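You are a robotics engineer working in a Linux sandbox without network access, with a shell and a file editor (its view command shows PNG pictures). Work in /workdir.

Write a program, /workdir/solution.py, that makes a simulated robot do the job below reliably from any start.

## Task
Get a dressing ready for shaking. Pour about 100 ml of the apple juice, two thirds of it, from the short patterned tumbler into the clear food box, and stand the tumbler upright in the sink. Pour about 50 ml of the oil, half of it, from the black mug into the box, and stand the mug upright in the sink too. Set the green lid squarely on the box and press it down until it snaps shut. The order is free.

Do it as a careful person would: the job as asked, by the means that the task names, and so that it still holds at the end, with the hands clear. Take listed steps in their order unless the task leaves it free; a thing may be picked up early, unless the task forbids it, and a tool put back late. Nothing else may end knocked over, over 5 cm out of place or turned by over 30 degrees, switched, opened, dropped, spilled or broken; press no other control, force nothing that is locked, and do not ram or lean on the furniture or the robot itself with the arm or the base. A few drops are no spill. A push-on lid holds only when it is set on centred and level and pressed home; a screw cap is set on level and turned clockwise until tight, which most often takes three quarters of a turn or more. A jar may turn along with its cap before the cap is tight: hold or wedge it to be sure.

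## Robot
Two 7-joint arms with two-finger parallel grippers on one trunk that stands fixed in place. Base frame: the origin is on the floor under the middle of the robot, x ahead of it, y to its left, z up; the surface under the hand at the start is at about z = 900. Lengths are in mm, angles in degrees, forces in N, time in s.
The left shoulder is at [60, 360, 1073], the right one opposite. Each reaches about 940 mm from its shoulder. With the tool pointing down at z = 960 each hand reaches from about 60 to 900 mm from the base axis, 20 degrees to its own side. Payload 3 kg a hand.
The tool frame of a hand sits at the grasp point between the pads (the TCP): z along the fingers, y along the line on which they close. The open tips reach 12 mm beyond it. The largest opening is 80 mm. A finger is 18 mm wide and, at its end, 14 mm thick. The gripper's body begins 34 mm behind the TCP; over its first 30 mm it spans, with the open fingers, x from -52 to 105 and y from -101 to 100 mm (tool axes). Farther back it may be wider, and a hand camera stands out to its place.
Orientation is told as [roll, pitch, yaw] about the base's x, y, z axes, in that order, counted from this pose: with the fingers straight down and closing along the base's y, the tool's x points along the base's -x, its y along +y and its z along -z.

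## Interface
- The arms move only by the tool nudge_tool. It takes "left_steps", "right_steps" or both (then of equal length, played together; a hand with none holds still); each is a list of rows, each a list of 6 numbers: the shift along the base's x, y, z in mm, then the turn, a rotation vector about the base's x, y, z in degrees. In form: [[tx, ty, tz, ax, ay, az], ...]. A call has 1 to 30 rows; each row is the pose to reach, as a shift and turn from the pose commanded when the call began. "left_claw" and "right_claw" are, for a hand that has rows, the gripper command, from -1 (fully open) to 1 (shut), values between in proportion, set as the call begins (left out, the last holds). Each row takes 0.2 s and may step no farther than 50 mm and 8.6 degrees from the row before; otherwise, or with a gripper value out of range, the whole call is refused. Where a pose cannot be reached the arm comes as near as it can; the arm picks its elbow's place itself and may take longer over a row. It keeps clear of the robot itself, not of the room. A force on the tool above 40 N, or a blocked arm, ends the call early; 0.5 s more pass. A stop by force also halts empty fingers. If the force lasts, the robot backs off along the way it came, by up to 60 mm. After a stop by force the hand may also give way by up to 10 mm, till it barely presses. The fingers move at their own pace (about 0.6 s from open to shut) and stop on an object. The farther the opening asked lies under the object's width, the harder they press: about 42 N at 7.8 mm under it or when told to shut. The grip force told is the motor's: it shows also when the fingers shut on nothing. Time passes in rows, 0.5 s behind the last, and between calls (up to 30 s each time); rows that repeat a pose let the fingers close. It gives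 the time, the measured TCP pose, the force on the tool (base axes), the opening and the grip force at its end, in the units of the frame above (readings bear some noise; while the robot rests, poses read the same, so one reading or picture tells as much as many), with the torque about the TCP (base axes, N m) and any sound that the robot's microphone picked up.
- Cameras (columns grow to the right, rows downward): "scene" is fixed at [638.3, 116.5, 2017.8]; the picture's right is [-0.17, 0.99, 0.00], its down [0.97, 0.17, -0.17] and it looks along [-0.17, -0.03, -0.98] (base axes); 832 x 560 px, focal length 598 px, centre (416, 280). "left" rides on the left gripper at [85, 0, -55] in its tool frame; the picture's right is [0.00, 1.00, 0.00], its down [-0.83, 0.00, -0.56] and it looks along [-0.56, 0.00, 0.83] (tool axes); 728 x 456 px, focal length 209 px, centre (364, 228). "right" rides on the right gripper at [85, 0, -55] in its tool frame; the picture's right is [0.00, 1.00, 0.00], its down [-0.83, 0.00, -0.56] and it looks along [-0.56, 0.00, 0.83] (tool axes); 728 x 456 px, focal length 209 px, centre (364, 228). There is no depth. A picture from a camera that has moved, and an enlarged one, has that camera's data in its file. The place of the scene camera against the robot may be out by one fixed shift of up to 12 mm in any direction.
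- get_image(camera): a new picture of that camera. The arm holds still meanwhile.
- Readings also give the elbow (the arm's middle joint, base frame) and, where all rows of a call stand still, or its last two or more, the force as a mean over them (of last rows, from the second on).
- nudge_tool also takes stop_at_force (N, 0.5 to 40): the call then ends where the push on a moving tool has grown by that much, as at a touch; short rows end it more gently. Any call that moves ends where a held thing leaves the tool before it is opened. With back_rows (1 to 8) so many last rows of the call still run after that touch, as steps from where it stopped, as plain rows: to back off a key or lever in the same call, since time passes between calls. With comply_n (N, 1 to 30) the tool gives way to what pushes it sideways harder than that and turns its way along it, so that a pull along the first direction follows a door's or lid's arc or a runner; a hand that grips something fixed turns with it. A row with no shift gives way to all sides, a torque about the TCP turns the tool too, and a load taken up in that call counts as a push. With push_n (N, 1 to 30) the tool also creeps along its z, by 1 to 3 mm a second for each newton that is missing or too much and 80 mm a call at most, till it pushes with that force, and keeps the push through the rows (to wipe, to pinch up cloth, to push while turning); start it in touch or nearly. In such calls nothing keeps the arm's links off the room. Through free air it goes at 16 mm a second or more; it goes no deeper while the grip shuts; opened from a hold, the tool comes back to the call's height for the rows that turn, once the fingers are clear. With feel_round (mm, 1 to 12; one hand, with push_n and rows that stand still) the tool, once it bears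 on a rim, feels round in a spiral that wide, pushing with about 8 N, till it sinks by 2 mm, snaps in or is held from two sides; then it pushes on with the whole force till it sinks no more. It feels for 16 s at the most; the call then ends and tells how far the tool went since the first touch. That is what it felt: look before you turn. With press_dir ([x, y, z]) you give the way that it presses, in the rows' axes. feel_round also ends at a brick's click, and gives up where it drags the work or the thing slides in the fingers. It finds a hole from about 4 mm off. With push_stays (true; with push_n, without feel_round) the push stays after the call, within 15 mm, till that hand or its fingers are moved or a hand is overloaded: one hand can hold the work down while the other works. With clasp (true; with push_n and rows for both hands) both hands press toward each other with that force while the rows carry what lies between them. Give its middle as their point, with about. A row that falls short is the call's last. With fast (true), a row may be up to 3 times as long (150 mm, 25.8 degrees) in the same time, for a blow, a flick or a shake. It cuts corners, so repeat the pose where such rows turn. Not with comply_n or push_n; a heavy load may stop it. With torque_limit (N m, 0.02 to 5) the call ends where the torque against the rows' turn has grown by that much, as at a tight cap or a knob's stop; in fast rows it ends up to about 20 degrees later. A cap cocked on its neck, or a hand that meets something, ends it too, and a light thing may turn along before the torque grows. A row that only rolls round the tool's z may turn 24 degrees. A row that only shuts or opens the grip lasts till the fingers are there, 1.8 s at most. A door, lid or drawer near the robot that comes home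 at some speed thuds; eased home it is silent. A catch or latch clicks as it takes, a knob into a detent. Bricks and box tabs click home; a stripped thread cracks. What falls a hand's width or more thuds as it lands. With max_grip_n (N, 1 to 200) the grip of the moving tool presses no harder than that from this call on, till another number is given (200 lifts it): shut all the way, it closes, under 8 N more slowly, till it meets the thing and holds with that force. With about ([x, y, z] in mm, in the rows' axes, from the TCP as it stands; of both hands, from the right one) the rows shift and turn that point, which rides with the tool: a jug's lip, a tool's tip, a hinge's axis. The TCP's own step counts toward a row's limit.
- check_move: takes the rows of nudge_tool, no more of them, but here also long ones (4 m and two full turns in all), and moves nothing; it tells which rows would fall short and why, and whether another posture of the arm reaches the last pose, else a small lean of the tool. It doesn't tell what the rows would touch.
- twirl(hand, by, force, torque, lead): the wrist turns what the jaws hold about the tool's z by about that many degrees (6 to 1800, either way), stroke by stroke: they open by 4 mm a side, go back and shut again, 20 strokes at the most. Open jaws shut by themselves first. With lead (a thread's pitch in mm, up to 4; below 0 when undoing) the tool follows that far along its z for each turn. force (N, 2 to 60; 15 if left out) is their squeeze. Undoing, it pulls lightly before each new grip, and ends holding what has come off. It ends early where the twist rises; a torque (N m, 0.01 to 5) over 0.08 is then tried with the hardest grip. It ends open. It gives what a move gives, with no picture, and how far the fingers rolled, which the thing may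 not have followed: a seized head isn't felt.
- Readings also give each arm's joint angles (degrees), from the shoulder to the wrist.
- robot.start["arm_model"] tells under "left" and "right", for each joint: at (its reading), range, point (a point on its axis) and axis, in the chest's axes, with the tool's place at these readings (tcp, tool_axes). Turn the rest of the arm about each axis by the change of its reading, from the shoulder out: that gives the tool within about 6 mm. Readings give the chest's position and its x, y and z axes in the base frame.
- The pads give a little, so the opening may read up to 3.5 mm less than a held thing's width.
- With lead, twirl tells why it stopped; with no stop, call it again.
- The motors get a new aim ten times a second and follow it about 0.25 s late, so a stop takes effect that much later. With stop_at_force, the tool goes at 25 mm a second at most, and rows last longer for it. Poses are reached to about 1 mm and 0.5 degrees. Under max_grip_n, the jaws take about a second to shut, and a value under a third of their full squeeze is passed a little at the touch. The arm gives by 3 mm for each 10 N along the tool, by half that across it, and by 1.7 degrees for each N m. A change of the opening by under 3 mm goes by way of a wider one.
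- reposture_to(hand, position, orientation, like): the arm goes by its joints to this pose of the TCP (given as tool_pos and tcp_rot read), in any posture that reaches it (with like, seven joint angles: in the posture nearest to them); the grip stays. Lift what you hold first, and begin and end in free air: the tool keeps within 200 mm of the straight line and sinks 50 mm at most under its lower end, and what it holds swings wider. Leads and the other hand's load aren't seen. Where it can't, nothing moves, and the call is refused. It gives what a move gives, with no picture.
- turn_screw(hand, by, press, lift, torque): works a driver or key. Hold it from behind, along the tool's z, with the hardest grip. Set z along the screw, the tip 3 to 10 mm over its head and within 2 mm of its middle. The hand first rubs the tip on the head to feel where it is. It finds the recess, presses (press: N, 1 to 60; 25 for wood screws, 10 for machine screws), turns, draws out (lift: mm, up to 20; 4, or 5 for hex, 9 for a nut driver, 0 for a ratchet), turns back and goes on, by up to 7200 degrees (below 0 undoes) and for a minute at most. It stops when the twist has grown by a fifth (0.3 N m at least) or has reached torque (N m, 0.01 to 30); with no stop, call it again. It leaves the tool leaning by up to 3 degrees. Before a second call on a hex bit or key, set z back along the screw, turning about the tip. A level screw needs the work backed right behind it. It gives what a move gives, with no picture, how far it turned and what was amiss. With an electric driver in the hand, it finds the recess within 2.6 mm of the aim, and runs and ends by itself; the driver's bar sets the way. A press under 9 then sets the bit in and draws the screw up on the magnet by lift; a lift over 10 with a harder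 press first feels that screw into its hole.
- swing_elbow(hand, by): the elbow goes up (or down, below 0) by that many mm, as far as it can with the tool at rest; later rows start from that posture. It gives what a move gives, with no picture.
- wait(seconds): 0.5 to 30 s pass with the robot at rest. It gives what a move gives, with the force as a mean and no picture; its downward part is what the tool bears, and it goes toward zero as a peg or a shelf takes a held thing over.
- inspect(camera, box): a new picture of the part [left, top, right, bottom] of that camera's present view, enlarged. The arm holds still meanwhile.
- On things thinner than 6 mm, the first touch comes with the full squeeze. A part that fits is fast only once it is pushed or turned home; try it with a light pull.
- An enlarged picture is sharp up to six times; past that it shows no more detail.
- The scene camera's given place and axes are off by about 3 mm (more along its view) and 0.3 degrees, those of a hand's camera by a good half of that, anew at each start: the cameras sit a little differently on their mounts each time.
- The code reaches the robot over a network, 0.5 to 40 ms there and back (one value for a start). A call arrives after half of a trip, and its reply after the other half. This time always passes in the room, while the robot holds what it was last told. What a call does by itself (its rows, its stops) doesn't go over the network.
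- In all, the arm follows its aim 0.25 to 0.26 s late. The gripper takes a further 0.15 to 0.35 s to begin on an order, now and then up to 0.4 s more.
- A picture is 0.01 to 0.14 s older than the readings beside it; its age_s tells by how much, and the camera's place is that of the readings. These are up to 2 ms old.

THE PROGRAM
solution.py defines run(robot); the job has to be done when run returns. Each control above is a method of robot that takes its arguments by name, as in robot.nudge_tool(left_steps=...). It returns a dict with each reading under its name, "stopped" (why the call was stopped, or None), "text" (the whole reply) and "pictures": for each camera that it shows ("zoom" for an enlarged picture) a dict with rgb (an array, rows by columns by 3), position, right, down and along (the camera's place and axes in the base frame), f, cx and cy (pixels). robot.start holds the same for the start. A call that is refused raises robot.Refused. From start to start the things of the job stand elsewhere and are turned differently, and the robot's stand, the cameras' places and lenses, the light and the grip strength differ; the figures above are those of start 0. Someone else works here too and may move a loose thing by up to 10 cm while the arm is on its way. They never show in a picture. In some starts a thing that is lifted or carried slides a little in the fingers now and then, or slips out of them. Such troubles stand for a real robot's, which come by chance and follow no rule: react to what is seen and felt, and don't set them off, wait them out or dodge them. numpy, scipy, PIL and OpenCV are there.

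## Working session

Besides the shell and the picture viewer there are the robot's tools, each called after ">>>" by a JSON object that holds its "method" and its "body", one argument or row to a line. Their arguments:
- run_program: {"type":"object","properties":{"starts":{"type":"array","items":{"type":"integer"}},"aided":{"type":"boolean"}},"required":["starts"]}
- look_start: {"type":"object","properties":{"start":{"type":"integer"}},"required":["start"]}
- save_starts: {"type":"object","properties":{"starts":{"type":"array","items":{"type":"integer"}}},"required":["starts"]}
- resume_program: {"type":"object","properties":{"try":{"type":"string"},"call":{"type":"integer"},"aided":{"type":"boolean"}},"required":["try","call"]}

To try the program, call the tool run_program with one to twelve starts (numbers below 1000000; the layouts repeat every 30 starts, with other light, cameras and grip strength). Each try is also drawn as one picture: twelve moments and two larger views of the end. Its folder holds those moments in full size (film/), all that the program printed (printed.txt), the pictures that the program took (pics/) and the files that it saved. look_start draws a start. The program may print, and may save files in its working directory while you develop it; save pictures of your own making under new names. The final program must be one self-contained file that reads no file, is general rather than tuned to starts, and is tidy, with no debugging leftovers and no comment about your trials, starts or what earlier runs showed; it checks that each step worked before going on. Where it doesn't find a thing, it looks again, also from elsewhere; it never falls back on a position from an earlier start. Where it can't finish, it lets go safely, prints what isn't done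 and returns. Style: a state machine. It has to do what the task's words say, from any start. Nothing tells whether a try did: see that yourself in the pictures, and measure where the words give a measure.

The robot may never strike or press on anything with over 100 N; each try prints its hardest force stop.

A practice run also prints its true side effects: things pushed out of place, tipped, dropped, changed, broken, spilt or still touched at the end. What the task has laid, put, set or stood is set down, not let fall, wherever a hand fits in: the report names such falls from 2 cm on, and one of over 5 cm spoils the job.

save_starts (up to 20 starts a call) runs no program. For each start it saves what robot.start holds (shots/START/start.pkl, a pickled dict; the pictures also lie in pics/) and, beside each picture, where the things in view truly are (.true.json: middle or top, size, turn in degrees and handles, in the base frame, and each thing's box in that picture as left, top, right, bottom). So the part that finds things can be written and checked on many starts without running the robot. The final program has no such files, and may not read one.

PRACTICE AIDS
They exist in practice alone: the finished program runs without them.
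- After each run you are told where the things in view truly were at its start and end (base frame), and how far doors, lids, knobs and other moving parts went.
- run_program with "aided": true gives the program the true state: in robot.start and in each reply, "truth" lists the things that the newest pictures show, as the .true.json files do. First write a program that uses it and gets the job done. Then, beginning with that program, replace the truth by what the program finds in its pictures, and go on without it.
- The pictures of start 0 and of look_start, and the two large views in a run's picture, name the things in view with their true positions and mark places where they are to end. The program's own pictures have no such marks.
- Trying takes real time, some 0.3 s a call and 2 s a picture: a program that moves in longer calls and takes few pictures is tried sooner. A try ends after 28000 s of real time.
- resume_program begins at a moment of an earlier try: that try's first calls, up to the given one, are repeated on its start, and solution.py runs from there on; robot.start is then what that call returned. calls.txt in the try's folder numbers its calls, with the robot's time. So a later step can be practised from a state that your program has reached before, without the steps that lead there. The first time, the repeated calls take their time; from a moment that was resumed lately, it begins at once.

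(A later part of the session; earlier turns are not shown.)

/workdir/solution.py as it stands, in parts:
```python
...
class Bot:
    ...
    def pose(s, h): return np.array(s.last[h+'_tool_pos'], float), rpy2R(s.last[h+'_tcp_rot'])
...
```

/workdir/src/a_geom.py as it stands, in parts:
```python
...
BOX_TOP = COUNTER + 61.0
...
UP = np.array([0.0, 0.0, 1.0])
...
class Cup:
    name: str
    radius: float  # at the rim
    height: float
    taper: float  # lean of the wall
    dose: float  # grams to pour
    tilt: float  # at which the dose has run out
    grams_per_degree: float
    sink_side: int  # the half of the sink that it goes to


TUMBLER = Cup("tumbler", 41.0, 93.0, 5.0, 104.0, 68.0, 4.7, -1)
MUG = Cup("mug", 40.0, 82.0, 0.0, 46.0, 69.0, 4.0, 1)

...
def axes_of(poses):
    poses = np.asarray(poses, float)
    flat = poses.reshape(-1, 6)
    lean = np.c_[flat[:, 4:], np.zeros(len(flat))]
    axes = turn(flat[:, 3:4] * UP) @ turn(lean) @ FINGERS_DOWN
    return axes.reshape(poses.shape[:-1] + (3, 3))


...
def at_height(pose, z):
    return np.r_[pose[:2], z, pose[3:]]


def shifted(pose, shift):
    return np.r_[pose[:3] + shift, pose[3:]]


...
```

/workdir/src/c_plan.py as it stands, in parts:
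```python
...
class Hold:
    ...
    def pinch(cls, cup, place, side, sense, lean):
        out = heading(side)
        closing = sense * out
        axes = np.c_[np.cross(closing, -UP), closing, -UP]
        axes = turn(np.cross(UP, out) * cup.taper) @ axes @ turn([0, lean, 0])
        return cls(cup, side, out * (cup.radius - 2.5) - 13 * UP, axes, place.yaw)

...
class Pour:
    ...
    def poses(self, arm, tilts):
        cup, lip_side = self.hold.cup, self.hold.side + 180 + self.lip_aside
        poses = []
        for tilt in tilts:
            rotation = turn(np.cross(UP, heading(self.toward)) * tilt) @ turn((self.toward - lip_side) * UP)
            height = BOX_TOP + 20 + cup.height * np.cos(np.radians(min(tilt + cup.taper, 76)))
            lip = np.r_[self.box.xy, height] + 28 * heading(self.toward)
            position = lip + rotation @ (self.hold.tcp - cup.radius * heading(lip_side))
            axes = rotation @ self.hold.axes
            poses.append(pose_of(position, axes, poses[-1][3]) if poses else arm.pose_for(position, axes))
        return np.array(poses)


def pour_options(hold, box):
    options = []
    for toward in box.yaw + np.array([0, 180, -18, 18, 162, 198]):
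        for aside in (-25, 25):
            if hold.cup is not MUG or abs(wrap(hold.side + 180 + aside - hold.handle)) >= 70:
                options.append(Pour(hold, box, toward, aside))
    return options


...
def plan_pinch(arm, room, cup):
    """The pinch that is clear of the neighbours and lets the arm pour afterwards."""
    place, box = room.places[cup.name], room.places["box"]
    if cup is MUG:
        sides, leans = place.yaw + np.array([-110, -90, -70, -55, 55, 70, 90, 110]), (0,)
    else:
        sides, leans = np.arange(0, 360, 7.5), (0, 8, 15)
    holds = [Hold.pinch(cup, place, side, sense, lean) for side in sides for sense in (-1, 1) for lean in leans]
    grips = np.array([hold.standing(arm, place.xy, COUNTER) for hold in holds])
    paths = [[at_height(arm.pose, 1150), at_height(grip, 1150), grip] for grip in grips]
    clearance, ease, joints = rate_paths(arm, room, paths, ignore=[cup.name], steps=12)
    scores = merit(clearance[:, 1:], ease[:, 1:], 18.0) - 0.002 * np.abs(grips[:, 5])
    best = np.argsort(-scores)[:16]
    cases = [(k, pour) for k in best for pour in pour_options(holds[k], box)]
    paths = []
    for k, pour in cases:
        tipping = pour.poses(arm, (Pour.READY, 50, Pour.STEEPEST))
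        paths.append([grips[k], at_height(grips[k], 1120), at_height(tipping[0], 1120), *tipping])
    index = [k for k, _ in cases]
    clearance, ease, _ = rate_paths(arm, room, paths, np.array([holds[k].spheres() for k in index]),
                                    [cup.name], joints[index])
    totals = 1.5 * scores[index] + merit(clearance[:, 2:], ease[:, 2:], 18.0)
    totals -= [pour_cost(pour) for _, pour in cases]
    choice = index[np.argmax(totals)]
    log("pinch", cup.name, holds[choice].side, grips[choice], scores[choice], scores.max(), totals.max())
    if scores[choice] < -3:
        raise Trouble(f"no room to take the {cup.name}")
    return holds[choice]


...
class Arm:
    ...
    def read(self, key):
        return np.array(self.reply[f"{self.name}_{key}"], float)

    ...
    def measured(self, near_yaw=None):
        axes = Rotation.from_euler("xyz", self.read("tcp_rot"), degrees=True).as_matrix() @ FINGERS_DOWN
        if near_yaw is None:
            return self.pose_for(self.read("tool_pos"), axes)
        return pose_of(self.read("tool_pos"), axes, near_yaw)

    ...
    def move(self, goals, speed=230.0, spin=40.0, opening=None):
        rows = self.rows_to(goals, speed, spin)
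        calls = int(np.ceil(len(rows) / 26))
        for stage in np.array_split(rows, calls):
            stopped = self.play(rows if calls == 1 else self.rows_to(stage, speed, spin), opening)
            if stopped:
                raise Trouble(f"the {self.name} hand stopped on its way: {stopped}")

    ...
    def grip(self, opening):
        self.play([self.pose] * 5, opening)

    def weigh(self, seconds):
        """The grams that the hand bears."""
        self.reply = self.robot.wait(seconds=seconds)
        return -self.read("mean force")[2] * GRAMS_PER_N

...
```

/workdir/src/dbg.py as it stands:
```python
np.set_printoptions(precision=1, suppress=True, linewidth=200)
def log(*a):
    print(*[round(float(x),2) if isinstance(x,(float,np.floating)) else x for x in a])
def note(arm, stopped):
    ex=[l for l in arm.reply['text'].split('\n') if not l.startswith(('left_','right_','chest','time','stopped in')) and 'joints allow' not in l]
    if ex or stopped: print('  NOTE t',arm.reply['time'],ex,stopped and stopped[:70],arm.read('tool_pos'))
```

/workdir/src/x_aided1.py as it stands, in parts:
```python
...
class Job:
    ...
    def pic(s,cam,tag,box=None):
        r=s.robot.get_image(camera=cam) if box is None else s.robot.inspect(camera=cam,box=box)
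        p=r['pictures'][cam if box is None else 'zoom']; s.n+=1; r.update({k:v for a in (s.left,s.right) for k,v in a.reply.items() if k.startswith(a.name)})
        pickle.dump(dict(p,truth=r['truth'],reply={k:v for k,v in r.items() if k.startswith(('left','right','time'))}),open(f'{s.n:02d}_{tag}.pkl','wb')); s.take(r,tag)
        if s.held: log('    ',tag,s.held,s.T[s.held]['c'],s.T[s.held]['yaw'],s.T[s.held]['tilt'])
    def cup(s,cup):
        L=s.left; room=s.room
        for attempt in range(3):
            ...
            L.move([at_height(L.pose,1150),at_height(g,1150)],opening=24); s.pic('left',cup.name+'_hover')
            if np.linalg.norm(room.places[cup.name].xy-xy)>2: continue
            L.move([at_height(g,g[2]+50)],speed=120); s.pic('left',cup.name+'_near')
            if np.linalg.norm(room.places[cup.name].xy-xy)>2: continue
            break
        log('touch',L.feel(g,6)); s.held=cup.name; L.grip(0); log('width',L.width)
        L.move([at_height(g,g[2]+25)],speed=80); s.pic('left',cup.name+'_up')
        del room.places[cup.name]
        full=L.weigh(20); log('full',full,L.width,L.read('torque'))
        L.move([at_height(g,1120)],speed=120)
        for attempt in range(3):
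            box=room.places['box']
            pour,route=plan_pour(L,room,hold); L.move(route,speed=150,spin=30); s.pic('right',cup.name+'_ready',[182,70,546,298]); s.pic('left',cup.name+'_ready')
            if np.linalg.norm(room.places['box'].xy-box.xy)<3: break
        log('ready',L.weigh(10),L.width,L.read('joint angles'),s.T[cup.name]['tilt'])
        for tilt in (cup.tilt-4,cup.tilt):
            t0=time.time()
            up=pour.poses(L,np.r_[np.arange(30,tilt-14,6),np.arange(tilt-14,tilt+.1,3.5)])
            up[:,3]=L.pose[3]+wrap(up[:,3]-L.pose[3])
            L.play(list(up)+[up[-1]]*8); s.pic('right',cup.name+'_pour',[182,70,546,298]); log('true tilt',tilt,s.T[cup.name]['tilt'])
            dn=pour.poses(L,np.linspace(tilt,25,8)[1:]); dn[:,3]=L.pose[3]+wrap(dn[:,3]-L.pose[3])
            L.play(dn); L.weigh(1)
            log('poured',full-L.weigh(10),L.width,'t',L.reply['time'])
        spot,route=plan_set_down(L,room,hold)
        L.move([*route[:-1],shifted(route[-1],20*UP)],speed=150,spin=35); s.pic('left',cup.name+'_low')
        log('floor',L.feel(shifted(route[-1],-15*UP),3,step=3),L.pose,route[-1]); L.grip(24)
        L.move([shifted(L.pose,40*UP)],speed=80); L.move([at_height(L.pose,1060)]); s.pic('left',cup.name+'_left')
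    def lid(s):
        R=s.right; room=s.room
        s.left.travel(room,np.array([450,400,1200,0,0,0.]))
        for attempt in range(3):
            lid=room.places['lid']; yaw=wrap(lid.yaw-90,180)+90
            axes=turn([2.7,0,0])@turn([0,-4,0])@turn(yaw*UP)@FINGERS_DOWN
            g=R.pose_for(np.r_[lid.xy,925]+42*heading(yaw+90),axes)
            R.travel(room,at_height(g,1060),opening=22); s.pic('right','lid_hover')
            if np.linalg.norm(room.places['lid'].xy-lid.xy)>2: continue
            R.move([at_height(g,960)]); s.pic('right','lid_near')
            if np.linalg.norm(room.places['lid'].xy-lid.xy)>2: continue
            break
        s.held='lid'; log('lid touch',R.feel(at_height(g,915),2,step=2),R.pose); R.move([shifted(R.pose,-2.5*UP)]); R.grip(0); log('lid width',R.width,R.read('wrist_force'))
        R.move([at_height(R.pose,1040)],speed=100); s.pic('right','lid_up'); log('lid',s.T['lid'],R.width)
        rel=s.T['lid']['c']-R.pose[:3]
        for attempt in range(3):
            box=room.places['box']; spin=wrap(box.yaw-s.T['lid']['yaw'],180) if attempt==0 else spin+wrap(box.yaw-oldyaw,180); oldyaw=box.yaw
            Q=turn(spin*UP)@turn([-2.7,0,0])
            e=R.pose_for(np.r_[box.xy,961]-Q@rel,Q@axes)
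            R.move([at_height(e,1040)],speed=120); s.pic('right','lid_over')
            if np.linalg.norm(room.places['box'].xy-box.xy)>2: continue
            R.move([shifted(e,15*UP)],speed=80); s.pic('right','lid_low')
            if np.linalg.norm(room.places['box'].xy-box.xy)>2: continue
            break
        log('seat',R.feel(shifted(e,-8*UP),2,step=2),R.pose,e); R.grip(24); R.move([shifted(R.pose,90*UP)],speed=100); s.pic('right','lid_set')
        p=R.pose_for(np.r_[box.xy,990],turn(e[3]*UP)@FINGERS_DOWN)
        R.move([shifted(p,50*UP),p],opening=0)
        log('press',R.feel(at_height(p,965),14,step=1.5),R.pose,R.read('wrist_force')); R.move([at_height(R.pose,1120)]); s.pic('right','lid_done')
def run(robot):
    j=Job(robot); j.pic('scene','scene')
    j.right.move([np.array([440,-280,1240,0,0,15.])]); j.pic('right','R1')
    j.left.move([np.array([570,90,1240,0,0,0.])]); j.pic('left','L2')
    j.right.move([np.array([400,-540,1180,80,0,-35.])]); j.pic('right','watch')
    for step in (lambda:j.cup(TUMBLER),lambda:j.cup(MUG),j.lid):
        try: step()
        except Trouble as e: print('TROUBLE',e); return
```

```bash
cd /workdir/src; python - <<'EOF'
s=open('c_plan.py').read()
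s=s.replace("out * (cup.radius - 2.5) - 13 * UP","out * (cup.radius - 2 - cup.depth * np.tan(np.radians(cup.taper))) - cup.depth * UP")
s=s.replace("np.arange(0, 360, 7.5), (0, 8, 15)","np.arange(0, 360, 5), (0, 9, 17)")
s=s.replace("for aside in (-25, 25):","for aside in (-45, 45):")
s=s.replace("height = BOX_TOP + 20 +","height = BOX_TOP + 26 +")
open('c_plan.py','w').write(s)
s=open('a_geom.py').read()
s=s.replace("    dose: float  # grams","    depth: float  # of the pinch under the rim\n    dose: float  # grams")
s=s.replace('5.0, 104.0, 68.0','5.0, 23.0, 104.0, 70.0').replace('0.0, 46.0, 69.0','0.0, 29.0, 46.0, 71.3')
open('a_geom.py','w').write(s)
s=open('x_aided1.py').read()
i=s.index("        log('ready'"); j=s.index("        spot,route=plan_set_down")
s=s[:i]+"        L.move(pour.poses(L,[38])+[0,0,0,360*round((L.pose[3]-pour.poses(L,[38])[0,3])/360),0,0],spin=20); s.pic('left',cup.name+'_tilt')\n"+s[j:]
s=s.replace("full=L.weigh(20); log('full',full,L.width,L.read('torque'))","")
s=s.replace("L.move([at_height(g,1120)],speed=120)","L.move([at_height(g,1120)],speed=120); s.pic('left',cup.name+'_high')")
s=s.replace("s.pic('right',cup.name+'_ready',[182,70,546,298]); ","")
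s=s.replace("if s.held: log('    ',tag,s.held,s.T[s.held]['c'],s.T[s.held]['yaw'],s.T[s.held]['tilt'])","""if s.held:
            A=s.right if s.held=='lid' else s.left; m=A.measured()
            log('    ',tag,s.held,(s.T[s.held]['c']-m[:3])@axes_of(m),'tilt',s.T[s.held]['tilt'],'w',A.width,'f',A.read('grip_force'),'t',A.reply['time'],'z',m[2])""")
s=s.replace("L.grip(24)\n","L.grip(24); s.held=None\n")
s=s.replace("        except Trouble as e: print('TROUBLE',e); return","        except Trouble as e: print('TROUBLE',e); j.left.weigh(1); j.pic(j.held=='lid' and 'right' or 'left','trouble'); log(j.T[j.held or 'lid']); return")
s=s.replace("R.move([shifted(e,15*UP)],speed=80)","R.move([shifted(e,25*UP)],speed=80)")
s+='''
_run=run
def run(robot):
    import contextlib
    with open('log.txt','w') as f, contextlib.redirect_stdout(f): _run(robot)
'''
open('x_aided3.py','w').write(s)
EOF
cat a_geom.py c_plan.py dbg.py x_aided3.py > ../solution.py; python -m py_compile ../solution.py; cd ..; python dev/plan_test.py 0 1 4 8 | cut -c1-170
```

```text
===== 0 Place(xy=array([ 477., -135.]), yaw=19.0) Place(xy=array([395.9, 407.8]), yaw=-174.0)
pinch tumbler 165 [ 716.3   68.6  970.  -104.3    5.1   17. ] -2.12 -2.12 -3.17
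pour 19.0 45 -0.25 [29.1 46.6 93.2 42.7 41.1 43.5] [25.5 27.6 38.5 41.3 42.3 31.2] [ 572.2  -27.8 1160.  -110.7   -3.8    8.1]
   q [ 15.2  41.3  33.3  72.   22.9 105.  -73.3]
set Place(xy=array([671., 303.]), yaw=300.0) -0.36 [45.8 49.3 56.7 59.1 27.9] [46.9 39.5 38.5 47.2 38.9] [ 434.8  107.3 1080.  -140.7   -3.8    8.1] [ 661.4  338.7  820. 
   q [   3.1   -0.3   -1.   120.1   -0.5   42.5 -161.8]
pinch mug -284.0 [405.1 444.6 953.  -14.    0.    0. ] -0.85 -0.85 -1.28
pour 199.0 45 -0.25 [167.  129.   74.7  43.   41.5  41.9] [28.1 28.3 43.8 44.2 48.6 56.6] [ 466.6  149.4 1115.   -65.     8.8    8.8]
   q [ 37.3  25.8  31.  101.7 -86.9  81.9 -12.6]
set Place(xy=array([646., 473.]), yaw=66.0) -0.25 [46.1 52.2 43.7 43.7 37.3] [45.9 34.7 36.1 60.3 62.2] [ 490.7  150.4 1074.1 -125.     8.8    8.8] [ 673.3  446.6  803.  
   q [ -17.    11.6    9.8   99.4   -2.1   69.2 -140.7]
time 4.238223314285278
===== 1 Place(xy=array([ 434., -132.]), yaw=-90.0) Place(xy=array([335. , 502.7]), yaw=179.0)
pinch tumbler 165 [ 616.3   68.6  970.  -104.3    5.1   17. ] -2.12 -2.12 -3.17
pour 90.0 45 -0.24 [ 31.1  65.4 134.8  42.7  41.1  43.5] [42.9 34.5 34.7 44.3 56.2 46.6] [ 512.1  -53.  1215.   -75.2   -3.8    8.1]
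   q [ 24.    3.6  26.  125.2  77.1  39.1 -59.2]
set Place(xy=array([571., 303.]), yaw=300.0) -0.44 [45.8 47.2 27.6 59.1 27.9] [54.5 38.3 29.4 30.1 22.6] [ 374.6   82.1 1080.  -105.2   -3.8    8.1] [ 561.4  338.7  820. 
   q [  29.8  -19.4  -26.2  138.4  -13.9   42.1 -151.7]
pinch mug 89.0 [ 335.7  540.7  953.  -181.     0.     0. ] -1.08 -1.08 -1.61
pour 90.0 45 -0.32 [167.   96.1  75.1  43.4  42.1  42.8] [24.  22.9 35.8 54.9 47.2 42.8] [ 371.4  181.9 1115.  -113.    -8.8   -8.8]
   q [ 14.9   3.5  36.1 128.3 109.6  38.  -87.1]
set Place(xy=array([571., 513.]), yaw=399.0) -0.32 [49.2 76.1 38.5 38.5 38.5] [55.  23.7 25.1 51.8 46.4] [ 391.   153.3 1110.    -3.    -8.8   -8.8] [594.9 483.5 803.   3
   q [-14.6  -1.    1.6 115.4   0.   65.6  26. ]
time 4.013544082641602
===== 4 Place(xy=array([287., -76.]), yaw=80.0) Place(xy=array([354.1, 405.1]), yaw=-7.0)
pinch tumbler 5 [688.8 112.2 970.  -85.7  -5.1  17. ] -1.65 -1.65 -2.47
pour 260.0 45 -0.37 [26.1 30.7 27.8 42.8 41.1 43.7] [25.6 31.4 56.  58.1 45.8 23.5] [ 504.5   36.8 1097.5  -69.     4.2   25.6]
   q [ 57.2  43.6  17.4  68.8 -30.6 147.2  23.1]
set Place(xy=array([546., 393.]), yaw=60.0) -0.48 [46.  49.  26.1 24.8 24.8] [56.1 50.  49.5 58.5 51. ] [ 440.9  194.  1080.   -39.     4.2   25.6] [561.6 426.5 820.  -25
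   q [  6.8   2.3 -12.8 109.   -4.1  85.9 -30.9]
pinch mug 63.0 [ 371.4  438.9  953.  -207.     0.     0. ] -1.33 -1.33 -2.0
pour 260.0 -45 -0.62 [167.  150.1  75.   43.3  41.9  42.5] [15.8 16.6 21.1 49.9 51.7 37.9] [ 319.9  205.9 1115.  -176.    -8.8    8.8]
   q [ 47.1  29.7  35.9  92.1 -34.7 132.8 -60.2]
set Place(xy=array([571., 563.]), yaw=233.0) -0.37 [46.4 52.5 48.6 48.6 30.6] [50.2 36.  36.5 53.9 48.4] [ 430.   252.  1074.1  -56.    -8.8    8.8] [591.7 531.1 803.   3
   q [-17.5   0.7  -0.3 113.3   0.   66.   15.2]
time 4.03437876701355
===== 8 Place(xy=array([ 386., -146.]), yaw=-26.0) Place(xy=array([337.7, 446.2]), yaw=-129.0)
pinch tumbler 165 [ 616.3   68.6  970.  -104.3    5.1   17. ] -2.12 -2.12 -3.47
pour -8.0 45 -0.54 [ 31.1  63.5 141.2  42.7  41.1  43.5] [42.5 43.5 42.  44.  45.7 24. ] [ 481.9  -22.8 1215.  -124.2   -3.8    8.1]
   q [ 26.6  41.3  30.6  69.   14.3 118.4 -87.2]
set Place(xy=array([571., 303.]), yaw=300.0) -0.35 [45.8 48.9 59.1 59.1 27.9] [54.1 26.6 23.7 30.  25.5] [ 344.4  112.3 1080.  -154.2   -3.8    8.1] [ 561.4  338.7  820. 
   q [  17.2  -17.9  -14.1  138.6   -7.5   41.4 -156.3]
pinch mug -19.0 [373.6 433.8 953.   71.    0.    0. ] -1.69 -1.69 -2.53
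pour 154.0 -45 -0.36 [167.   60.3  55.4  43.   41.5  42. ] [24.  23.6 25.6 26.2 32.9 37. ] [ 405.9  146.2 1115.   -90.    -8.8    8.8]
   q [  38.2    0.2   19.4  131.  -118.8   34.2  -89.6]
set Place(xy=array([556., 493.]), yaw=211.0) -0.39 [46.1 49.3 35.7 35.7 33.6] [27.7 36.6 36.5 49.4 43.8] [ 401.8  163.8 1074.1 -100.    -8.8    8.8] [585.5 469.1 803.   5
   q [-12.   -3.1   0.3 117.8   0.   65.2  39.3]
time 3.821774482727051
```

>>> {"method": "run_program", "body": {
  "starts": [4,7,8,9,10,11,12,13,14,15,16,17],
  "aided": true
}}

```text
start 4: the program ran to its end; ended at 121 s after 74 calls; force stops 0; side effects: none; picture: runs/018_start4/film.png
truly, at the start (base frame, mm): patterned tumbler middle [652.0, 109.0, 946.0], turned -78.0 degrees; food box middle [287.0, -76.0, 930.0], turned 80.0 degrees; sink bowl top [621.0, 458.0, 750.0], turned -90.0 degrees; mug middle [371.0, 403.0, 941.0], turned -7.0 degrees; beer bottle middle [576.0, 174.0, 1004.0], turned -90.0 degrees; dish drainer middle [698.0, -127.0, 950.0], turned -90.0 degrees; mixer tap spout middle [829.0, 578.0, 1170.0], turned to 24.0 degrees (shut 0.0, open 60.0); dish brush middle [489.0, 125.0, 922.0], turned -24.0 degrees; table fork middle [449.0, 212.0, 907.0], turned -17.0 degrees; tall glass middle [710.0, 175.0, 964.0], turned -82.0 degrees; lid middle [390.0, -271.0, 913.0], turned -90.0 degrees; soap pump middle [868.0, 227.0, 1056.0], slid to -0.0 (shut 0.0, open 11.0)
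truly, at the end (base frame, mm): patterned tumbler middle [544.0, 393.0, 796.0], turned -19.0 degrees; sink bowl top [621.0, 458.0, 750.0], turned -90.0 degrees; mug middle [573.0, 548.0, 791.0], turned -100.0 degrees; lid middle [290.0, -76.0, 966.0], turned -100.0 degrees; beer bottle middle [576.0, 174.0, 1004.0], turned -90.0 degrees; table fork middle [449.0, 212.0, 907.0], turned -17.0 degrees; dish brush middle [490.0, 128.0, 922.0], turned -24.0 degrees; sink plug middle [365.0, 680.0, 913.0], turned -90.0 degrees; mixer tap spout middle [829.0, 578.0, 1170.0], turned to 24.0 degrees (shut 0.0, open 60.0); tall glass middle [710.0, 175.0, 964.0], turned -82.0 degrees
truly, parts that move: mixer tap spout turns from 0 (shut) to 60 (open) degrees: 24 at the start, 24 to 24 on the way, 24 at the end; soap pump slides from 0 (shut) to 11 (open) mm: -0 at the start, -0 to -0 on the way, -0 at the end; relief valve slides from 0 (shut) to 8 (open) mm: -0 at the start, -0 to -0 on the way, -0 at the end; sprayer plunger slides from 0 (shut) to 85 (open) mm: 0 at the start, 0 to 0 on the way, 0 at the end; thumb lever turns from 0 (shut) to 14 (open) degrees: -0 at the start, -0 to -0 on the way, -0 at the end; tap lever turns from 0 (shut) to 40 (open) degrees: 0 at the start, 0 to 0 on the way, 0 at the end

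start 7: the program ran to its end; ended at 121 s after 73 calls; force stops 0; side effects: none; picture: runs/018_start7/film.png
truly, at the start (base frame, mm): patterned tumbler middle [702.0, 109.0, 946.0], turned -78.0 degrees; food box middle [394.0, -63.0, 930.0], turned 0.0 degrees; sink bowl top [671.0, 458.0, 750.0], turned -90.0 degrees; mug middle [424.0, 554.0, 941.0], turned 63.0 degrees; beer bottle middle [626.0, 174.0, 1004.0], turned -90.0 degrees; lid middle [440.0, -271.0, 913.0], turned -90.0 degrees; table fork middle [499.0, 212.0, 907.0], turned -17.0 degrees; dish brush middle [539.0, 125.0, 922.0], turned -24.0 degrees; dish drainer middle [748.0, -127.0, 950.0], turned -90.0 degrees
truly, at the end (base frame, mm): patterned tumbler middle [628.0, 353.0, 796.0], turned -144.0 degrees; food box middle [394.0, -63.0, 930.0], turned 0.0 degrees; sink bowl top [671.0, 458.0, 750.0], turned -90.0 degrees; mug middle [612.0, 528.0, 791.0], turned 25.0 degrees; lid middle [393.0, -63.0, 965.0], turned 180.0 degrees; dish brush middle [540.0, 128.0, 922.0], turned -24.0 degrees; table fork middle [499.0, 212.0, 907.0], turned -17.0 degrees; beer bottle middle [626.0, 174.0, 1004.0], turned -90.0 degrees; sink plug middle [415.0, 680.0, 913.0], turned -90.0 degrees; dish drainer middle [748.0, -127.0, 950.0], turned -90.0 degrees
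truly, parts that move: relief valve slides from 0 (shut) to 8 (open) mm: -0 at the start, -0 to -0 on the way, -0 at the end; soap pump slides from 0 (shut) to 11 (open) mm: -0 at the start, -0 to -0 on the way, -0 at the end; sprayer plunger slides from 0 (shut) to 85 (open) mm: 0 at the start, 0 to 0 on the way, 0 at the end; thumb lever turns from 0 (shut) to 14 (open) degrees: -0 at the start, -0 to -0 on the way, -0 at the end; mixer tap spout turns from 0 (shut) to 60 (open) degrees: 24 at the start, 24 to 24 on the way, 24 at the end; tap lever turns from 0 (shut) to 40 (open) degrees: 0 at the start, 0 to 0 on the way, 0 at the end

start 8: the program ran to its end; ended at 143 s after 77 calls; force stops 0; side effects: none; picture: runs/018_start8/film.png
truly, at the start (base frame, mm): patterned tumbler middle [652.0, 59.0, 946.0], turned -78.0 degrees; food box middle [386.0, -146.0, 930.0], turned -26.0 degrees; sink bowl top [621.0, 408.0, 750.0], turned -90.0 degrees; mug middle [327.0, 433.0, 941.0], turned -129.0 degrees; beer bottle middle [576.0, 124.0, 1004.0], turned -90.0 degrees; table fork middle [449.0, 162.0, 907.0], turned -17.0 degrees; tall glass middle [710.0, 125.0, 964.0], turned -82.0 degrees; dish brush middle [489.0, 75.0, 922.0], turned -24.0 degrees; dish drainer middle [698.0, -177.0, 950.0], turned -90.0 degrees; mixer tap spout middle [829.0, 528.0, 1170.0], turned to 24.0 degrees (shut 0.0, open 60.0); soap pump middle [868.0, 177.0, 1056.0], slid to -0.0 (shut 0.0, open 11.0); tall glass middle [810.0, 128.0, 964.0], turned -65.0 degrees; lid middle [390.0, -321.0, 913.0], turned -90.0 degrees; pump collar middle [872.0, 180.0, 973.0], turned -86.0 degrees
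truly, at the end (base frame, mm): patterned tumbler middle [572.0, 302.0, 796.0], turned -137.0 degrees; food box middle [386.0, -146.0, 930.0], turned -26.0 degrees; sink bowl top [621.0, 408.0, 750.0], turned -90.0 degrees; mug middle [543.0, 484.0, 791.0], turned -149.0 degrees; lid middle [386.0, -146.0, 959.0], turned -26.0 degrees; dish brush middle [490.0, 78.0, 922.0], turned -24.0 degrees; beer bottle middle [576.0, 124.0, 1004.0], turned -90.0 degrees; dish drainer middle [698.0, -177.0, 950.0], turned -90.0 degrees; table fork middle [449.0, 162.0, 907.0], turned -17.0 degrees; sink plug middle [365.0, 630.0, 913.0], turned -90.0 degrees; mixer tap spout middle [829.0, 528.0, 1170.0], turned to 24.0 degrees (shut 0.0, open 60.0)
truly, parts that move: mixer tap spout turns from 0 (shut) to 60 (open) degrees: 24 at the start, 24 to 24 on the way, 24 at the end; soap pump slides from 0 (shut) to 11 (open) mm: -0 at the start, -0 to -0 on the way, -0 at the end; relief valve slides from 0 (shut) to 8 (open) mm: -0 at the start, -0 to -0 on the way, -0 at the end; sprayer plunger slides from 0 (shut) to 85 (open) mm: 0 at the start, 0 to 0 on the way, 0 at the end; thumb lever turns from 0 (shut) to 14 (open) degrees: -0 at the start, -0 to -0 on the way, -0 at the end; tap lever turns from 0 (shut) to 40 (open) degrees: 0 at the start, 0 to 0 on the way, 0 at the end

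start 9: the program ran to its end; ended at 123 s after 73 calls; force stops 0; side effects: none; picture: runs/018_start9/film.png
truly, at the start (base frame, mm): patterned tumbler middle [652.0, 9.0, 946.0], turned -78.0 degrees; food box middle [380.0, -150.0, 930.0], turned -90.0 degrees; sink bowl top [621.0, 358.0, 750.0], turned -90.0 degrees; mug middle [336.0, 368.0, 941.0], turned -131.0 degrees; mixer tap spout middle [829.0, 478.0, 1170.0], turned to 24.0 degrees (shut 0.0, open 60.0); beer bottle middle [576.0, 74.0, 1004.0], turned -90.0 degrees; dish drainer middle [698.0, -227.0, 950.0], turned -90.0 degrees; dish brush middle [489.0, 25.0, 922.0], turned -24.0 degrees; lid middle [390.0, -371.0, 913.0], turned -90.0 degrees; soap pump middle [868.0, 127.0, 1056.0], slid to -0.0 (shut 0.0, open 11.0); tall glass middle [710.0, 75.0, 964.0], turned -82.0 degrees; chequered chopping board middle [927.0, 291.0, 1072.0], turned -90.0 degrees; table fork middle [449.0, 112.0, 907.0], turned -17.0 degrees; pump collar middle [872.0, 130.0, 973.0], turned -86.0 degrees; tall glass middle [810.0, 78.0, 964.0], turned -65.0 degrees
truly, at the end (base frame, mm): patterned tumbler middle [544.0, 291.0, 796.0], turned 66.0 degrees; sink bowl top [621.0, 358.0, 750.0], turned -90.0 degrees; mug middle [545.0, 433.0, 791.0], turned -146.0 degrees; lid middle [379.0, -149.0, 959.0], turned -90.0 degrees; dish brush middle [490.0, 28.0, 922.0], turned -24.0 degrees; beer bottle middle [576.0, 74.0, 1004.0], turned -90.0 degrees; table fork middle [449.0, 112.0, 907.0], turned -17.0 degrees; sink plug middle [365.0, 580.0, 913.0], turned -90.0 degrees; dish drainer middle [698.0, -227.0, 950.0], turned -90.0 degrees; tall glass middle [710.0, 75.0, 964.0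], turned -82.0 degrees; spoon middle [375.0, 750.0, 909.0], turned -78.0 degrees
truly, parts that move: mixer tap spout turns from 0 (shut) to 60 (open) degrees: 24 at the start, 24 to 24 on the way, 24 at the end; soap pump slides from 0 (shut) to 11 (open) mm: -0 at the start, -0 to -0 on the way, -0 at the end; relief valve slides from 0 (shut) to 8 (open) mm: -0 at the start, -0 to -0 on the way, -0 at the end; sprayer plunger slides from 0 (shut) to 85 (open) mm: 0 at the start, 0 to 0 on the way, 0 at the end; thumb lever turns from 0 (shut) to 14 (open) degrees: -0 at the start, -0 to -0 on the way, -0 at the end; tap lever turns from 0 (shut) to 40 (open) degrees: 0 at the start, 0 to 0 on the way, 0 at the end

start 10: the program ran to its end; ended at 134 s after 75 calls; force stops 0; side effects: none; picture: runs/018_start10/film.png
truly, at the start (base frame, mm): patterned tumbler middle [652.0, 9.0, 946.0], turned -78.0 degrees; food box middle [411.0, -172.0, 930.0], turned 145.0 degrees; sink bowl top [621.0, 358.0, 750.0], turned -90.0 degrees; mug middle [361.0, 404.0, 941.0], turned 111.0 degrees; beer bottle middle [576.0, 74.0, 1004.0], turned -90.0 degrees; tall glass middle [710.0, 75.0, 964.0], turned -82.0 degrees; table fork middle [449.0, 112.0, 907.0], turned -17.0 degrees; dish brush middle [489.0, 25.0, 922.0], turned -24.0 degrees; soap pump middle [868.0, 127.0, 1056.0], slid to -0.0 (shut 0.0, open 11.0); tall glass middle [810.0, 78.0, 964.0], turned -65.0 degrees; pump collar middle [872.0, 130.0, 973.0], turned -86.0 degrees; dish drainer middle [698.0, -227.0, 950.0], turned -90.0 degrees; mixer tap spout middle [829.0, 478.0, 1170.0], turned to 24.0 degrees (shut 0.0, open 60.0); soap dispenser middle [872.0, 130.0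, 965.0], turned -86.0 degrees; chequered chopping board middle [927.0, 291.0, 1072.0], turned -90.0 degrees; lid middle [390.0, -371.0, 913.0], turned -90.0 degrees
truly, at the end (base frame, mm): patterned tumbler middle [544.0, 294.0, 796.0], turned 62.0 degrees; food box middle [411.0, -172.0, 930.0], turned 145.0 degrees; sink bowl top [621.0, 358.0, 750.0], turned -90.0 degrees; mug middle [563.0, 458.0, 791.0], turned 72.0 degrees; lid middle [410.0, -171.0, 965.0], turned -35.0 degrees; dish brush middle [490.0, 28.0, 922.0], turned -24.0 degrees; beer bottle middle [576.0, 74.0, 1004.0], turned -90.0 degrees; sink plug middle [365.0, 580.0, 913.0], turned -90.0 degrees; table fork middle [449.0, 112.0, 907.0], turned -17.0 degrees; dish drainer middle [698.0, -227.0, 950.0], turned -90.0 degrees; tall glass middle [710.0, 75.0, 964.0], turned -82.0 degrees; spoon middle [375.0, 750.0, 909.0], turned -78.0 degrees
truly, parts that move: soap pump slides from 0 (shut) to 11 (open) mm: -0 at the start, -0 to -0 on the way, -0 at the end; mixer tap spout turns from 0 (shut) to 60 (open) degrees: 24 at the start, 24 to 24 on the way, 24 at the end; relief valve slides from 0 (shut) to 8 (open) mm: -0 at the start, -0 to -0 on the way, -0 at the end; sprayer plunger slides from 0 (shut) to 85 (open) mm: 0 at the start, 0 to 0 on the way, 0 at the end; thumb lever turns from 0 (shut) to 14 (open) degrees: -0 at the start, -0 to -0 on the way, -0 at the end; tap lever turns from 0 (shut) to 40 (open) degrees: 0 at the start, 0 to 0 on the way, 0 at the end

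start 11: the program ran to its end; ended at 127 s after 73 calls; force stops 0; side effects: none; picture: runs/018_start11/film.png
truly, at the start (base frame, mm): patterned tumbler middle [702.0, 109.0, 946.0], turned -78.0 degrees; food box middle [424.0, -92.0, 930.0], turned -159.0 degrees; sink bowl top [671.0, 458.0, 750.0], turned -90.0 degrees; mug middle [344.0, 463.0, 941.0], turned 14.0 degrees; beer bottle middle [626.0, 174.0, 1004.0], turned -90.0 degrees; lid middle [440.0, -271.0, 913.0], turned -90.0 degrees; table fork middle [499.0, 212.0, 907.0], turned -17.0 degrees; dish brush middle [539.0, 125.0, 922.0], turned -24.0 degrees
truly, at the end (base frame, mm): patterned tumbler middle [622.0, 353.0, 796.0], turned -142.0 degrees; food box middle [424.0, -92.0, 930.0], turned -159.0 degrees; sink bowl top [671.0, 458.0, 750.0], turned -90.0 degrees; mug middle [602.0, 506.0, 791.0], turned -76.0 degrees; lid middle [423.0, -91.0, 965.0], turned -159.0 degrees; dish brush middle [540.0, 127.0, 922.0], turned -24.0 degrees; table fork middle [499.0, 212.0, 907.0], turned -17.0 degrees; beer bottle middle [626.0, 174.0, 1004.0], turned -90.0 degrees; dish drainer middle [748.0, -127.0, 950.0], turned -90.0 degrees; sink plug middle [415.0, 680.0, 913.0], turned -90.0 degrees
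truly, parts that move: relief valve slides from 0 (shut) to 8 (open) mm: -0 at the start, -0 to -0 on the way, -0 at the end; soap pump slides from 0 (shut) to 11 (open) mm: -0 at the start, -0 to -0 on the way, -0 at the end; sprayer plunger slides from 0 (shut) to 85 (open) mm: 0 at the start, 0 to 0 on the way, 0 at the end; thumb lever turns from 0 (shut) to 14 (open) degrees: -0 at the start, -0 to -0 on the way, -0 at the end; mixer tap spout turns from 0 (shut) to 60 (open) degrees: 24 at the start, 24 to 24 on the way, 24 at the end; tap lever turns from 0 (shut) to 40 (open) degrees: 0 at the start, 0 to 0 on the way, 0 at the end

start 12: the program ran to its end; ended at 130 s after 74 calls; force stops 0; side effects: none; picture: runs/018_start12/film.png
truly, at the start (base frame, mm): patterned tumbler middle [702.0, 109.0, 946.0], turned -78.0 degrees; food box middle [441.0, -91.0, 930.0], turned -148.0 degrees; sink bowl top [671.0, 458.0, 750.0], turned -90.0 degrees; mug middle [411.0, 399.0, 941.0], turned -14.0 degrees; lid middle [440.0, -271.0, 913.0], turned -90.0 degrees; beer bottle middle [626.0, 174.0, 1004.0], turned -90.0 degrees; table fork middle [499.0, 212.0, 907.0], turned -17.0 degrees; mixer tap spout middle [879.0, 578.0, 1170.0], turned to 24.0 degrees (shut 0.0, open 60.0); dish brush middle [539.0, 125.0, 922.0], turned -24.0 degrees; dish drainer middle [748.0, -127.0, 950.0], turned -90.0 degrees; tall glass middle [760.0, 175.0, 964.0], turned -82.0 degrees
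truly, at the end (base frame, mm): patterned tumbler middle [600.0, 383.0, 796.0], turned 133.0 degrees; sink bowl top [671.0, 458.0, 750.0], turned -90.0 degrees; mug middle [610.0, 527.0, 791.0], turned -84.0 degrees; lid middle [442.0, -91.0, 959.0], turned -148.0 degrees; dish brush middle [540.0, 128.0, 922.0], turned -24.0 degrees; beer bottle middle [626.0, 174.0, 1004.0], turned -90.0 degrees; table fork middle [499.0, 212.0, 907.0], turned -17.0 degrees; dish drainer middle [748.0, -127.0, 950.0], turned -90.0 degrees; sink plug middle [415.0, 680.0, 913.0], turned -90.0 degrees; tall glass middle [760.0, 175.0, 964.0], turned -82.0 degrees
truly, parts that move: mixer tap spout turns from 0 (shut) to 60 (open) degrees: 24 at the start, 24 to 24 on the way, 24 at the end; relief valve slides from 0 (shut) to 8 (open) mm: -0 at the start, -0 to -0 on the way, -0 at the end; soap pump slides from 0 (shut) to 11 (open) mm: -0 at the start, -0 to -0 on the way, -0 at the end; sprayer plunger slides from 0 (shut) to 85 (open) mm: 0 at the start, 0 to 0 on the way, 0 at the end; thumb lever turns from 0 (shut) to 14 (open) degrees: -0 at the start, -0 to -0 on the way, -0 at the end; tap lever turns from 0 (shut) to 40 (open) degrees: 0 at the start, 0 to 0 on the way, 0 at the end

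start 13: the program ran to its end; ended at 121 s after 74 calls; force stops 0; side effects: none; picture: runs/018_start13/film.png
truly, at the start (base frame, mm): patterned tumbler middle [752.0, 9.0, 946.0], turned -78.0 degrees; food box middle [459.0, -195.0, 930.0], turned -174.0 degrees; sink bowl top [721.0, 358.0, 750.0], turned -90.0 degrees; mug middle [411.0, 416.0, 941.0], turned -64.0 degrees; beer bottle middle [676.0, 74.0, 1004.0], turned -90.0 degrees; table fork middle [549.0, 112.0, 907.0], turned -17.0 degrees; lid middle [490.0, -371.0, 913.0], turned -90.0 degrees; dish brush middle [589.0, 25.0, 922.0], turned -24.0 degrees; tall glass middle [810.0, 75.0, 964.0], turned -82.0 degrees; mixer tap spout middle [929.0, 478.0, 1170.0], turned to 24.0 degrees (shut 0.0, open 60.0); sink plug middle [465.0, 580.0, 913.0], turned -90.0 degrees
truly, at the end (base frame, mm): patterned tumbler middle [646.0, 293.0, 796.0], turned -19.0 degrees; food box middle [459.0, -195.0, 930.0], turned -174.0 degrees; sink bowl top [721.0, 358.0, 750.0], turned -90.0 degrees; mug middle [652.0, 428.0, 791.0], turned -108.0 degrees; lid middle [461.0, -193.0, 967.0], turned -174.0 degrees; dish brush middle [589.0, 27.0, 922.0], turned -24.0 degrees; sink plug middle [465.0, 580.0, 913.0], turned -90.0 degrees; beer bottle middle [676.0, 74.0, 1004.0], turned -90.0 degrees; table fork middle [549.0, 112.0, 907.0], turned -17.0 degrees; dish drainer middle [798.0, -227.0, 950.0], turned -90.0 degrees; spoon middle [475.0, 750.0, 909.0], turned -78.0 degrees
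truly, parts that move: mixer tap spout turns from 0 (shut) to 60 (open) degrees: 24 at the start, 24 to 24 on the way, 24 at the end; soap pump slides from 0 (shut) to 11 (open) mm: -0 at the start, -0 to -0 on the way, -0 at the end; relief valve slides from 0 (shut) to 8 (open) mm: -0 at the start, -0 to -0 on the way, -0 at the end; sprayer plunger slides from 0 (shut) to 85 (open) mm: 0 at the start, 0 to 0 on the way, 0 at the end; tap lever turns from 0 (shut) to 40 (open) degrees: 0 at the start, 0 to 0 on the way, 0 at the end; thumb lever turns from 0 (shut) to 14 (open) degrees: -0 at the start, -0 to -0 on the way, -0 at the end

start 14: the program ran to its end; ended at 25 s after 18 calls; force stops 0; side effects: brush was pushed out of place; picture: runs/018_start14/film.png
truly, at the start (base frame, mm): patterned tumbler middle [652.0, 59.0, 946.0], turned -78.0 degrees; food box middle [329.0, -173.0, 930.0], turned 0.0 degrees; sink bowl top [621.0, 408.0, 750.0], turned -90.0 degrees; mug middle [325.0, 323.0, 941.0], turned -3.0 degrees; beer bottle middle [576.0, 124.0, 1004.0], turned -90.0 degrees; tall glass middle [710.0, 125.0, 964.0], turned -82.0 degrees; soap pump middle [868.0, 177.0, 1056.0], slid to -0.0 (shut 0.0, open 11.0); dish drainer middle [698.0, -177.0, 950.0], turned -90.0 degrees; table fork middle [449.0, 162.0, 907.0], turned -17.0 degrees; pump collar middle [872.0, 180.0, 973.0], turned -86.0 degrees; mixer tap spout middle [829.0, 528.0, 1170.0], turned to 24.0 degrees (shut 0.0, open 60.0); tall glass middle [810.0, 128.0, 964.0], turned -65.0 degrees; dish brush middle [489.0, 75.0, 922.0], turned -24.0 degrees; lid middle [390.0, -321.0, 913.0], turned -90.0 degrees; chequered chopping board middle [927.0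, 341.0, 1072.0], turned -90.0 degrees; soap dispenser middle [872.0, 180.0, 965.0], turned -86.0 degrees
truly, at the end (base frame, mm): patterned tumbler middle [586.0, 60.0, 946.0], turned -91.0 degrees; food box middle [329.0, -173.0, 930.0], turned 0.0 degrees; sink bowl top [621.0, 408.0, 750.0], turned -90.0 degrees; mug middle [325.0, 323.0, 941.0], turned -3.0 degrees; beer bottle middle [574.0, 127.0, 1004.0], turned -94.0 degrees; tall glass middle [710.0, 125.0, 964.0], turned -82.0 degrees; dish brush middle [418.0, 78.0, 922.0], turned -26.0 degrees; tall glass middle [810.0, 128.0, 964.0], turned -65.0 degrees; table fork middle [448.0, 163.0, 907.0], turned -16.0 degrees; soap pump middle [868.0, 177.0, 1056.0], slid to -0.0 (shut 0.0, open 11.0); pump collar middle [872.0, 180.0, 973.0], turned -86.0 degrees; pressure sprayer bottle middle [891.0, 39.0, 993.0], turned -90.0 degrees; soap dispenser middle [872.0, 180.0, 965.0], turned -86.0 degrees; relief valve middle [628.0, -563.0, 960.0], slid to -0.0 (shut 0.0, open 8.0); dish drainer middle [698.0, -177.0, 950.0], turned -90.0 degrees; sprayer plunger middle [615.0, -579.0, 928.0], slid to 0.0 (shut 0.0, open 85.0)
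truly, parts that move: soap pump slides from 0 (shut) to 11 (open) mm: -0 at the start, -0 to -0 on the way, -0 at the end; mixer tap spout turns from 0 (shut) to 60 (open) degrees: 24 at the start, 24 to 24 on the way, 24 at the end; relief valve slides from 0 (shut) to 8 (open) mm: -0 at the start, -0 to -0 on the way, -0 at the end; sprayer plunger slides from 0 (shut) to 85 (open) mm: 0 at the start, 0 to 0 on the way, 0 at the end; thumb lever turns from 0 (shut) to 14 (open) degrees: -0 at the start, -0 to -0 on the way, -0 at the end

start 15: the program ran to its end; ended at 132 s after 75 calls; force stops 0; side effects: none; picture: runs/018_start15/film.png
truly, at the start (base frame, mm): patterned tumbler middle [702.0, 59.0, 946.0], turned -78.0 degrees; food box middle [483.0, -134.0, 930.0], turned 96.0 degrees; sink bowl top [671.0, 408.0, 750.0], turned -90.0 degrees; mug middle [334.0, 407.0, 941.0], turned 76.0 degrees; lid middle [440.0, -321.0, 913.0], turned -90.0 degrees; beer bottle middle [626.0, 124.0, 1004.0], turned -90.0 degrees; table fork middle [499.0, 162.0, 907.0], turned -17.0 degrees; dish drainer middle [748.0, -177.0, 950.0], turned -90.0 degrees; tall glass middle [760.0, 125.0, 964.0], turned -82.0 degrees; dish brush middle [539.0, 75.0, 922.0], turned -24.0 degrees; soap pump middle [918.0, 177.0, 1056.0], slid to -0.0 (shut 0.0, open 11.0); mixer tap spout middle [879.0, 528.0, 1170.0], turned to 24.0 degrees (shut 0.0, open 60.0); pump collar middle [922.0, 180.0, 973.0], turned -86.0 degrees; tall glass middle [860.0, 128.0, 964.0], turned -65.0 degrees
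truly, at the end (base frame, mm): patterned tumbler middle [623.0, 303.0, 796.0], turned -136.0 degrees; sink bowl top [671.0, 408.0, 750.0], turned -90.0 degrees; mug middle [637.0, 516.0, 791.0], turned 20.0 degrees; lid middle [483.0, -134.0, 959.0], turned -84.0 degrees; dish brush middle [540.0, 78.0, 922.0], turned -24.0 degrees; beer bottle middle [626.0, 124.0, 1004.0], turned -90.0 degrees; dish drainer middle [748.0, -177.0, 950.0], turned -90.0 degrees; table fork middle [499.0, 162.0, 907.0], turned -17.0 degrees; sink plug middle [415.0, 630.0, 913.0], turned -90.0 degrees; tall glass middle [760.0, 125.0, 964.0], turned -82.0 degrees; mixer tap spout middle [879.0, 528.0, 1170.0], turned to 24.0 degrees (shut 0.0, open 60.0)
truly, parts that move: soap pump slides from 0 (shut) to 11 (open) mm: -0 at the start, -0 to -0 on the way, -0 at the end; mixer tap spout turns from 0 (shut) to 60 (open) degrees: 24 at the start, 24 to 24 on the way, 24 at the end; relief valve slides from 0 (shut) to 8 (open) mm: -0 at the start, -0 to -0 on the way, -0 at the end; sprayer plunger slides from 0 (shut) to 85 (open) mm: 0 at the start, 0 to 0 on the way, 0 at the end; thumb lever turns from 0 (shut) to 14 (open) degrees: -0 at the start, -0 to -0 on the way, -0 at the end; tap lever turns from 0 (shut) to 40 (open) degrees: 0 at the start, 0 to 0 on the way, 0 at the end

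start 16: the program ran to its end; ended at 128 s after 73 calls; force stops 0; side effects: none; picture: runs/018_start16/film.png
truly, at the start (base frame, mm): patterned tumbler middle [702.0, 109.0, 946.0], turned -78.0 degrees; food box middle [466.0, -68.0, 930.0], turned 18.0 degrees; sink bowl top [671.0, 458.0, 750.0], turned -90.0 degrees; mug middle [378.0, 322.0, 941.0], turned 171.0 degrees; beer bottle middle [626.0, 174.0, 1004.0], turned -90.0 degrees; table fork middle [499.0, 212.0, 907.0], turned -17.0 degrees; tall glass middle [760.0, 175.0, 964.0], turned -82.0 degrees; dish brush middle [539.0, 125.0, 922.0], turned -24.0 degrees; lid middle [440.0, -271.0, 913.0], turned -90.0 degrees; soap pump middle [918.0, 227.0, 1056.0], slid to -0.0 (shut 0.0, open 11.0); mixer tap spout middle [879.0, 578.0, 1170.0], turned to 24.0 degrees (shut 0.0, open 60.0); pump collar middle [922.0, 230.0, 973.0], turned -86.0 degrees
truly, at the end (base frame, mm): patterned tumbler middle [595.0, 393.0, 796.0], turned 143.0 degrees; food box middle [466.0, -68.0, 930.0], turned 18.0 degrees; sink bowl top [671.0, 458.0, 750.0], turned -90.0 degrees; mug middle [613.0, 559.0, 791.0], turned 73.0 degrees; lid middle [467.0, -71.0, 966.0], turned -162.0 degrees; dish brush middle [540.0, 128.0, 922.0], turned -24.0 degrees; beer bottle middle [626.0, 174.0, 1004.0], turned -90.0 degrees; table fork middle [499.0, 212.0, 907.0], turned -17.0 degrees; dish drainer middle [748.0, -127.0, 950.0], turned -90.0 degrees; sink plug middle [415.0, 680.0, 913.0], turned -90.0 degrees; tall glass middle [760.0, 175.0, 964.0], turned -82.0 degrees
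truly, parts that move: soap pump slides from 0 (shut) to 11 (open) mm: -0 at the start, -0 to -0 on the way, -0 at the end; mixer tap spout turns from 0 (shut) to 60 (open) degrees: 24 at the start, 24 to 24 on the way, 24 at the end; relief valve slides from 0 (shut) to 8 (open) mm: -0 at the start, -0 to -0 on the way, -0 at the end; sprayer plunger slides from 0 (shut) to 85 (open) mm: 0 at the start, 0 to 0 on the way, 0 at the end; thumb lever turns from 0 (shut) to 14 (open) degrees: -0 at the start, -0 to -0 on the way, -0 at the end

start 17: the program ran to its end; ended at 127 s after 68 calls; force stops 0; side effects: none; picture: runs/018_start17/film.png
truly, at the start (base frame, mm): patterned tumbler middle [702.0, 109.0, 946.0], turned -78.0 degrees; food box middle [498.0, -58.0, 930.0], turned 8.0 degrees; sink bowl top [671.0, 458.0, 750.0], turned -90.0 degrees; mug middle [340.0, 409.0, 941.0], turned 74.0 degrees; beer bottle middle [626.0, 174.0, 1004.0], turned -90.0 degrees; table fork middle [499.0, 212.0, 907.0], turned -17.0 degrees; lid middle [440.0, -271.0, 913.0], turned -90.0 degrees; dish drainer middle [748.0, -127.0, 950.0], turned -90.0 degrees; dish brush middle [539.0, 125.0, 922.0], turned -24.0 degrees; tall glass middle [760.0, 175.0, 964.0], turned -82.0 degrees; sprayer pump head middle [689.0, -422.0, 945.0], turned -5.0 degrees; relief valve middle [678.0, -513.0, 960.0], slid to -0.0 (shut 0.0, open 8.0)
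truly, at the end (base frame, mm): patterned tumbler middle [624.0, 353.0, 796.0], turned -138.0 degrees; food box middle [498.0, -58.0, 930.0], turned 8.0 degrees; sink bowl top [671.0, 458.0, 750.0], turned -90.0 degrees; mug middle [624.0, 543.0, 791.0], turned 5.0 degrees; lid middle [452.0, -236.0, 913.0], turned -115.0 degrees; dish brush middle [540.0, 128.0, 922.0], turned -24.0 degrees; dish drainer middle [748.0, -127.0, 950.0], turned -90.0 degrees; table fork middle [499.0, 212.0, 907.0], turned -17.0 degrees; beer bottle middle [626.0, 174.0, 1004.0], turned -90.0 degrees; sink plug middle [415.0, 680.0, 913.0], turned -90.0 degrees; sprayer pump head middle [689.0, -422.0, 945.0], turned -5.0 degrees
truly, parts that move: relief valve slides from 0 (shut) to 8 (open) mm: -0 at the start, -0 to -0 on the way, -0 at the end; soap pump slides from 0 (shut) to 11 (open) mm: -0 at the start, -0 to -0 on the way, -0 at the end; sprayer plunger slides from 0 (shut) to 85 (open) mm: 0 at the start, 0 to 0 on the way, 0 at the end; thumb lever turns from 0 (shut) to 14 (open) degrees: -0 at the start, -0 to -0 on the way, -0 at the end; mixer tap spout turns from 0 (shut) to 60 (open) degrees: 24 at the start, 24 to 24 on the way, 24 at the end; tap lever turns from 0 (shut) to 40 (open) degrees: 0 at the start, 0 to 0 on the way, 0 at the end
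```

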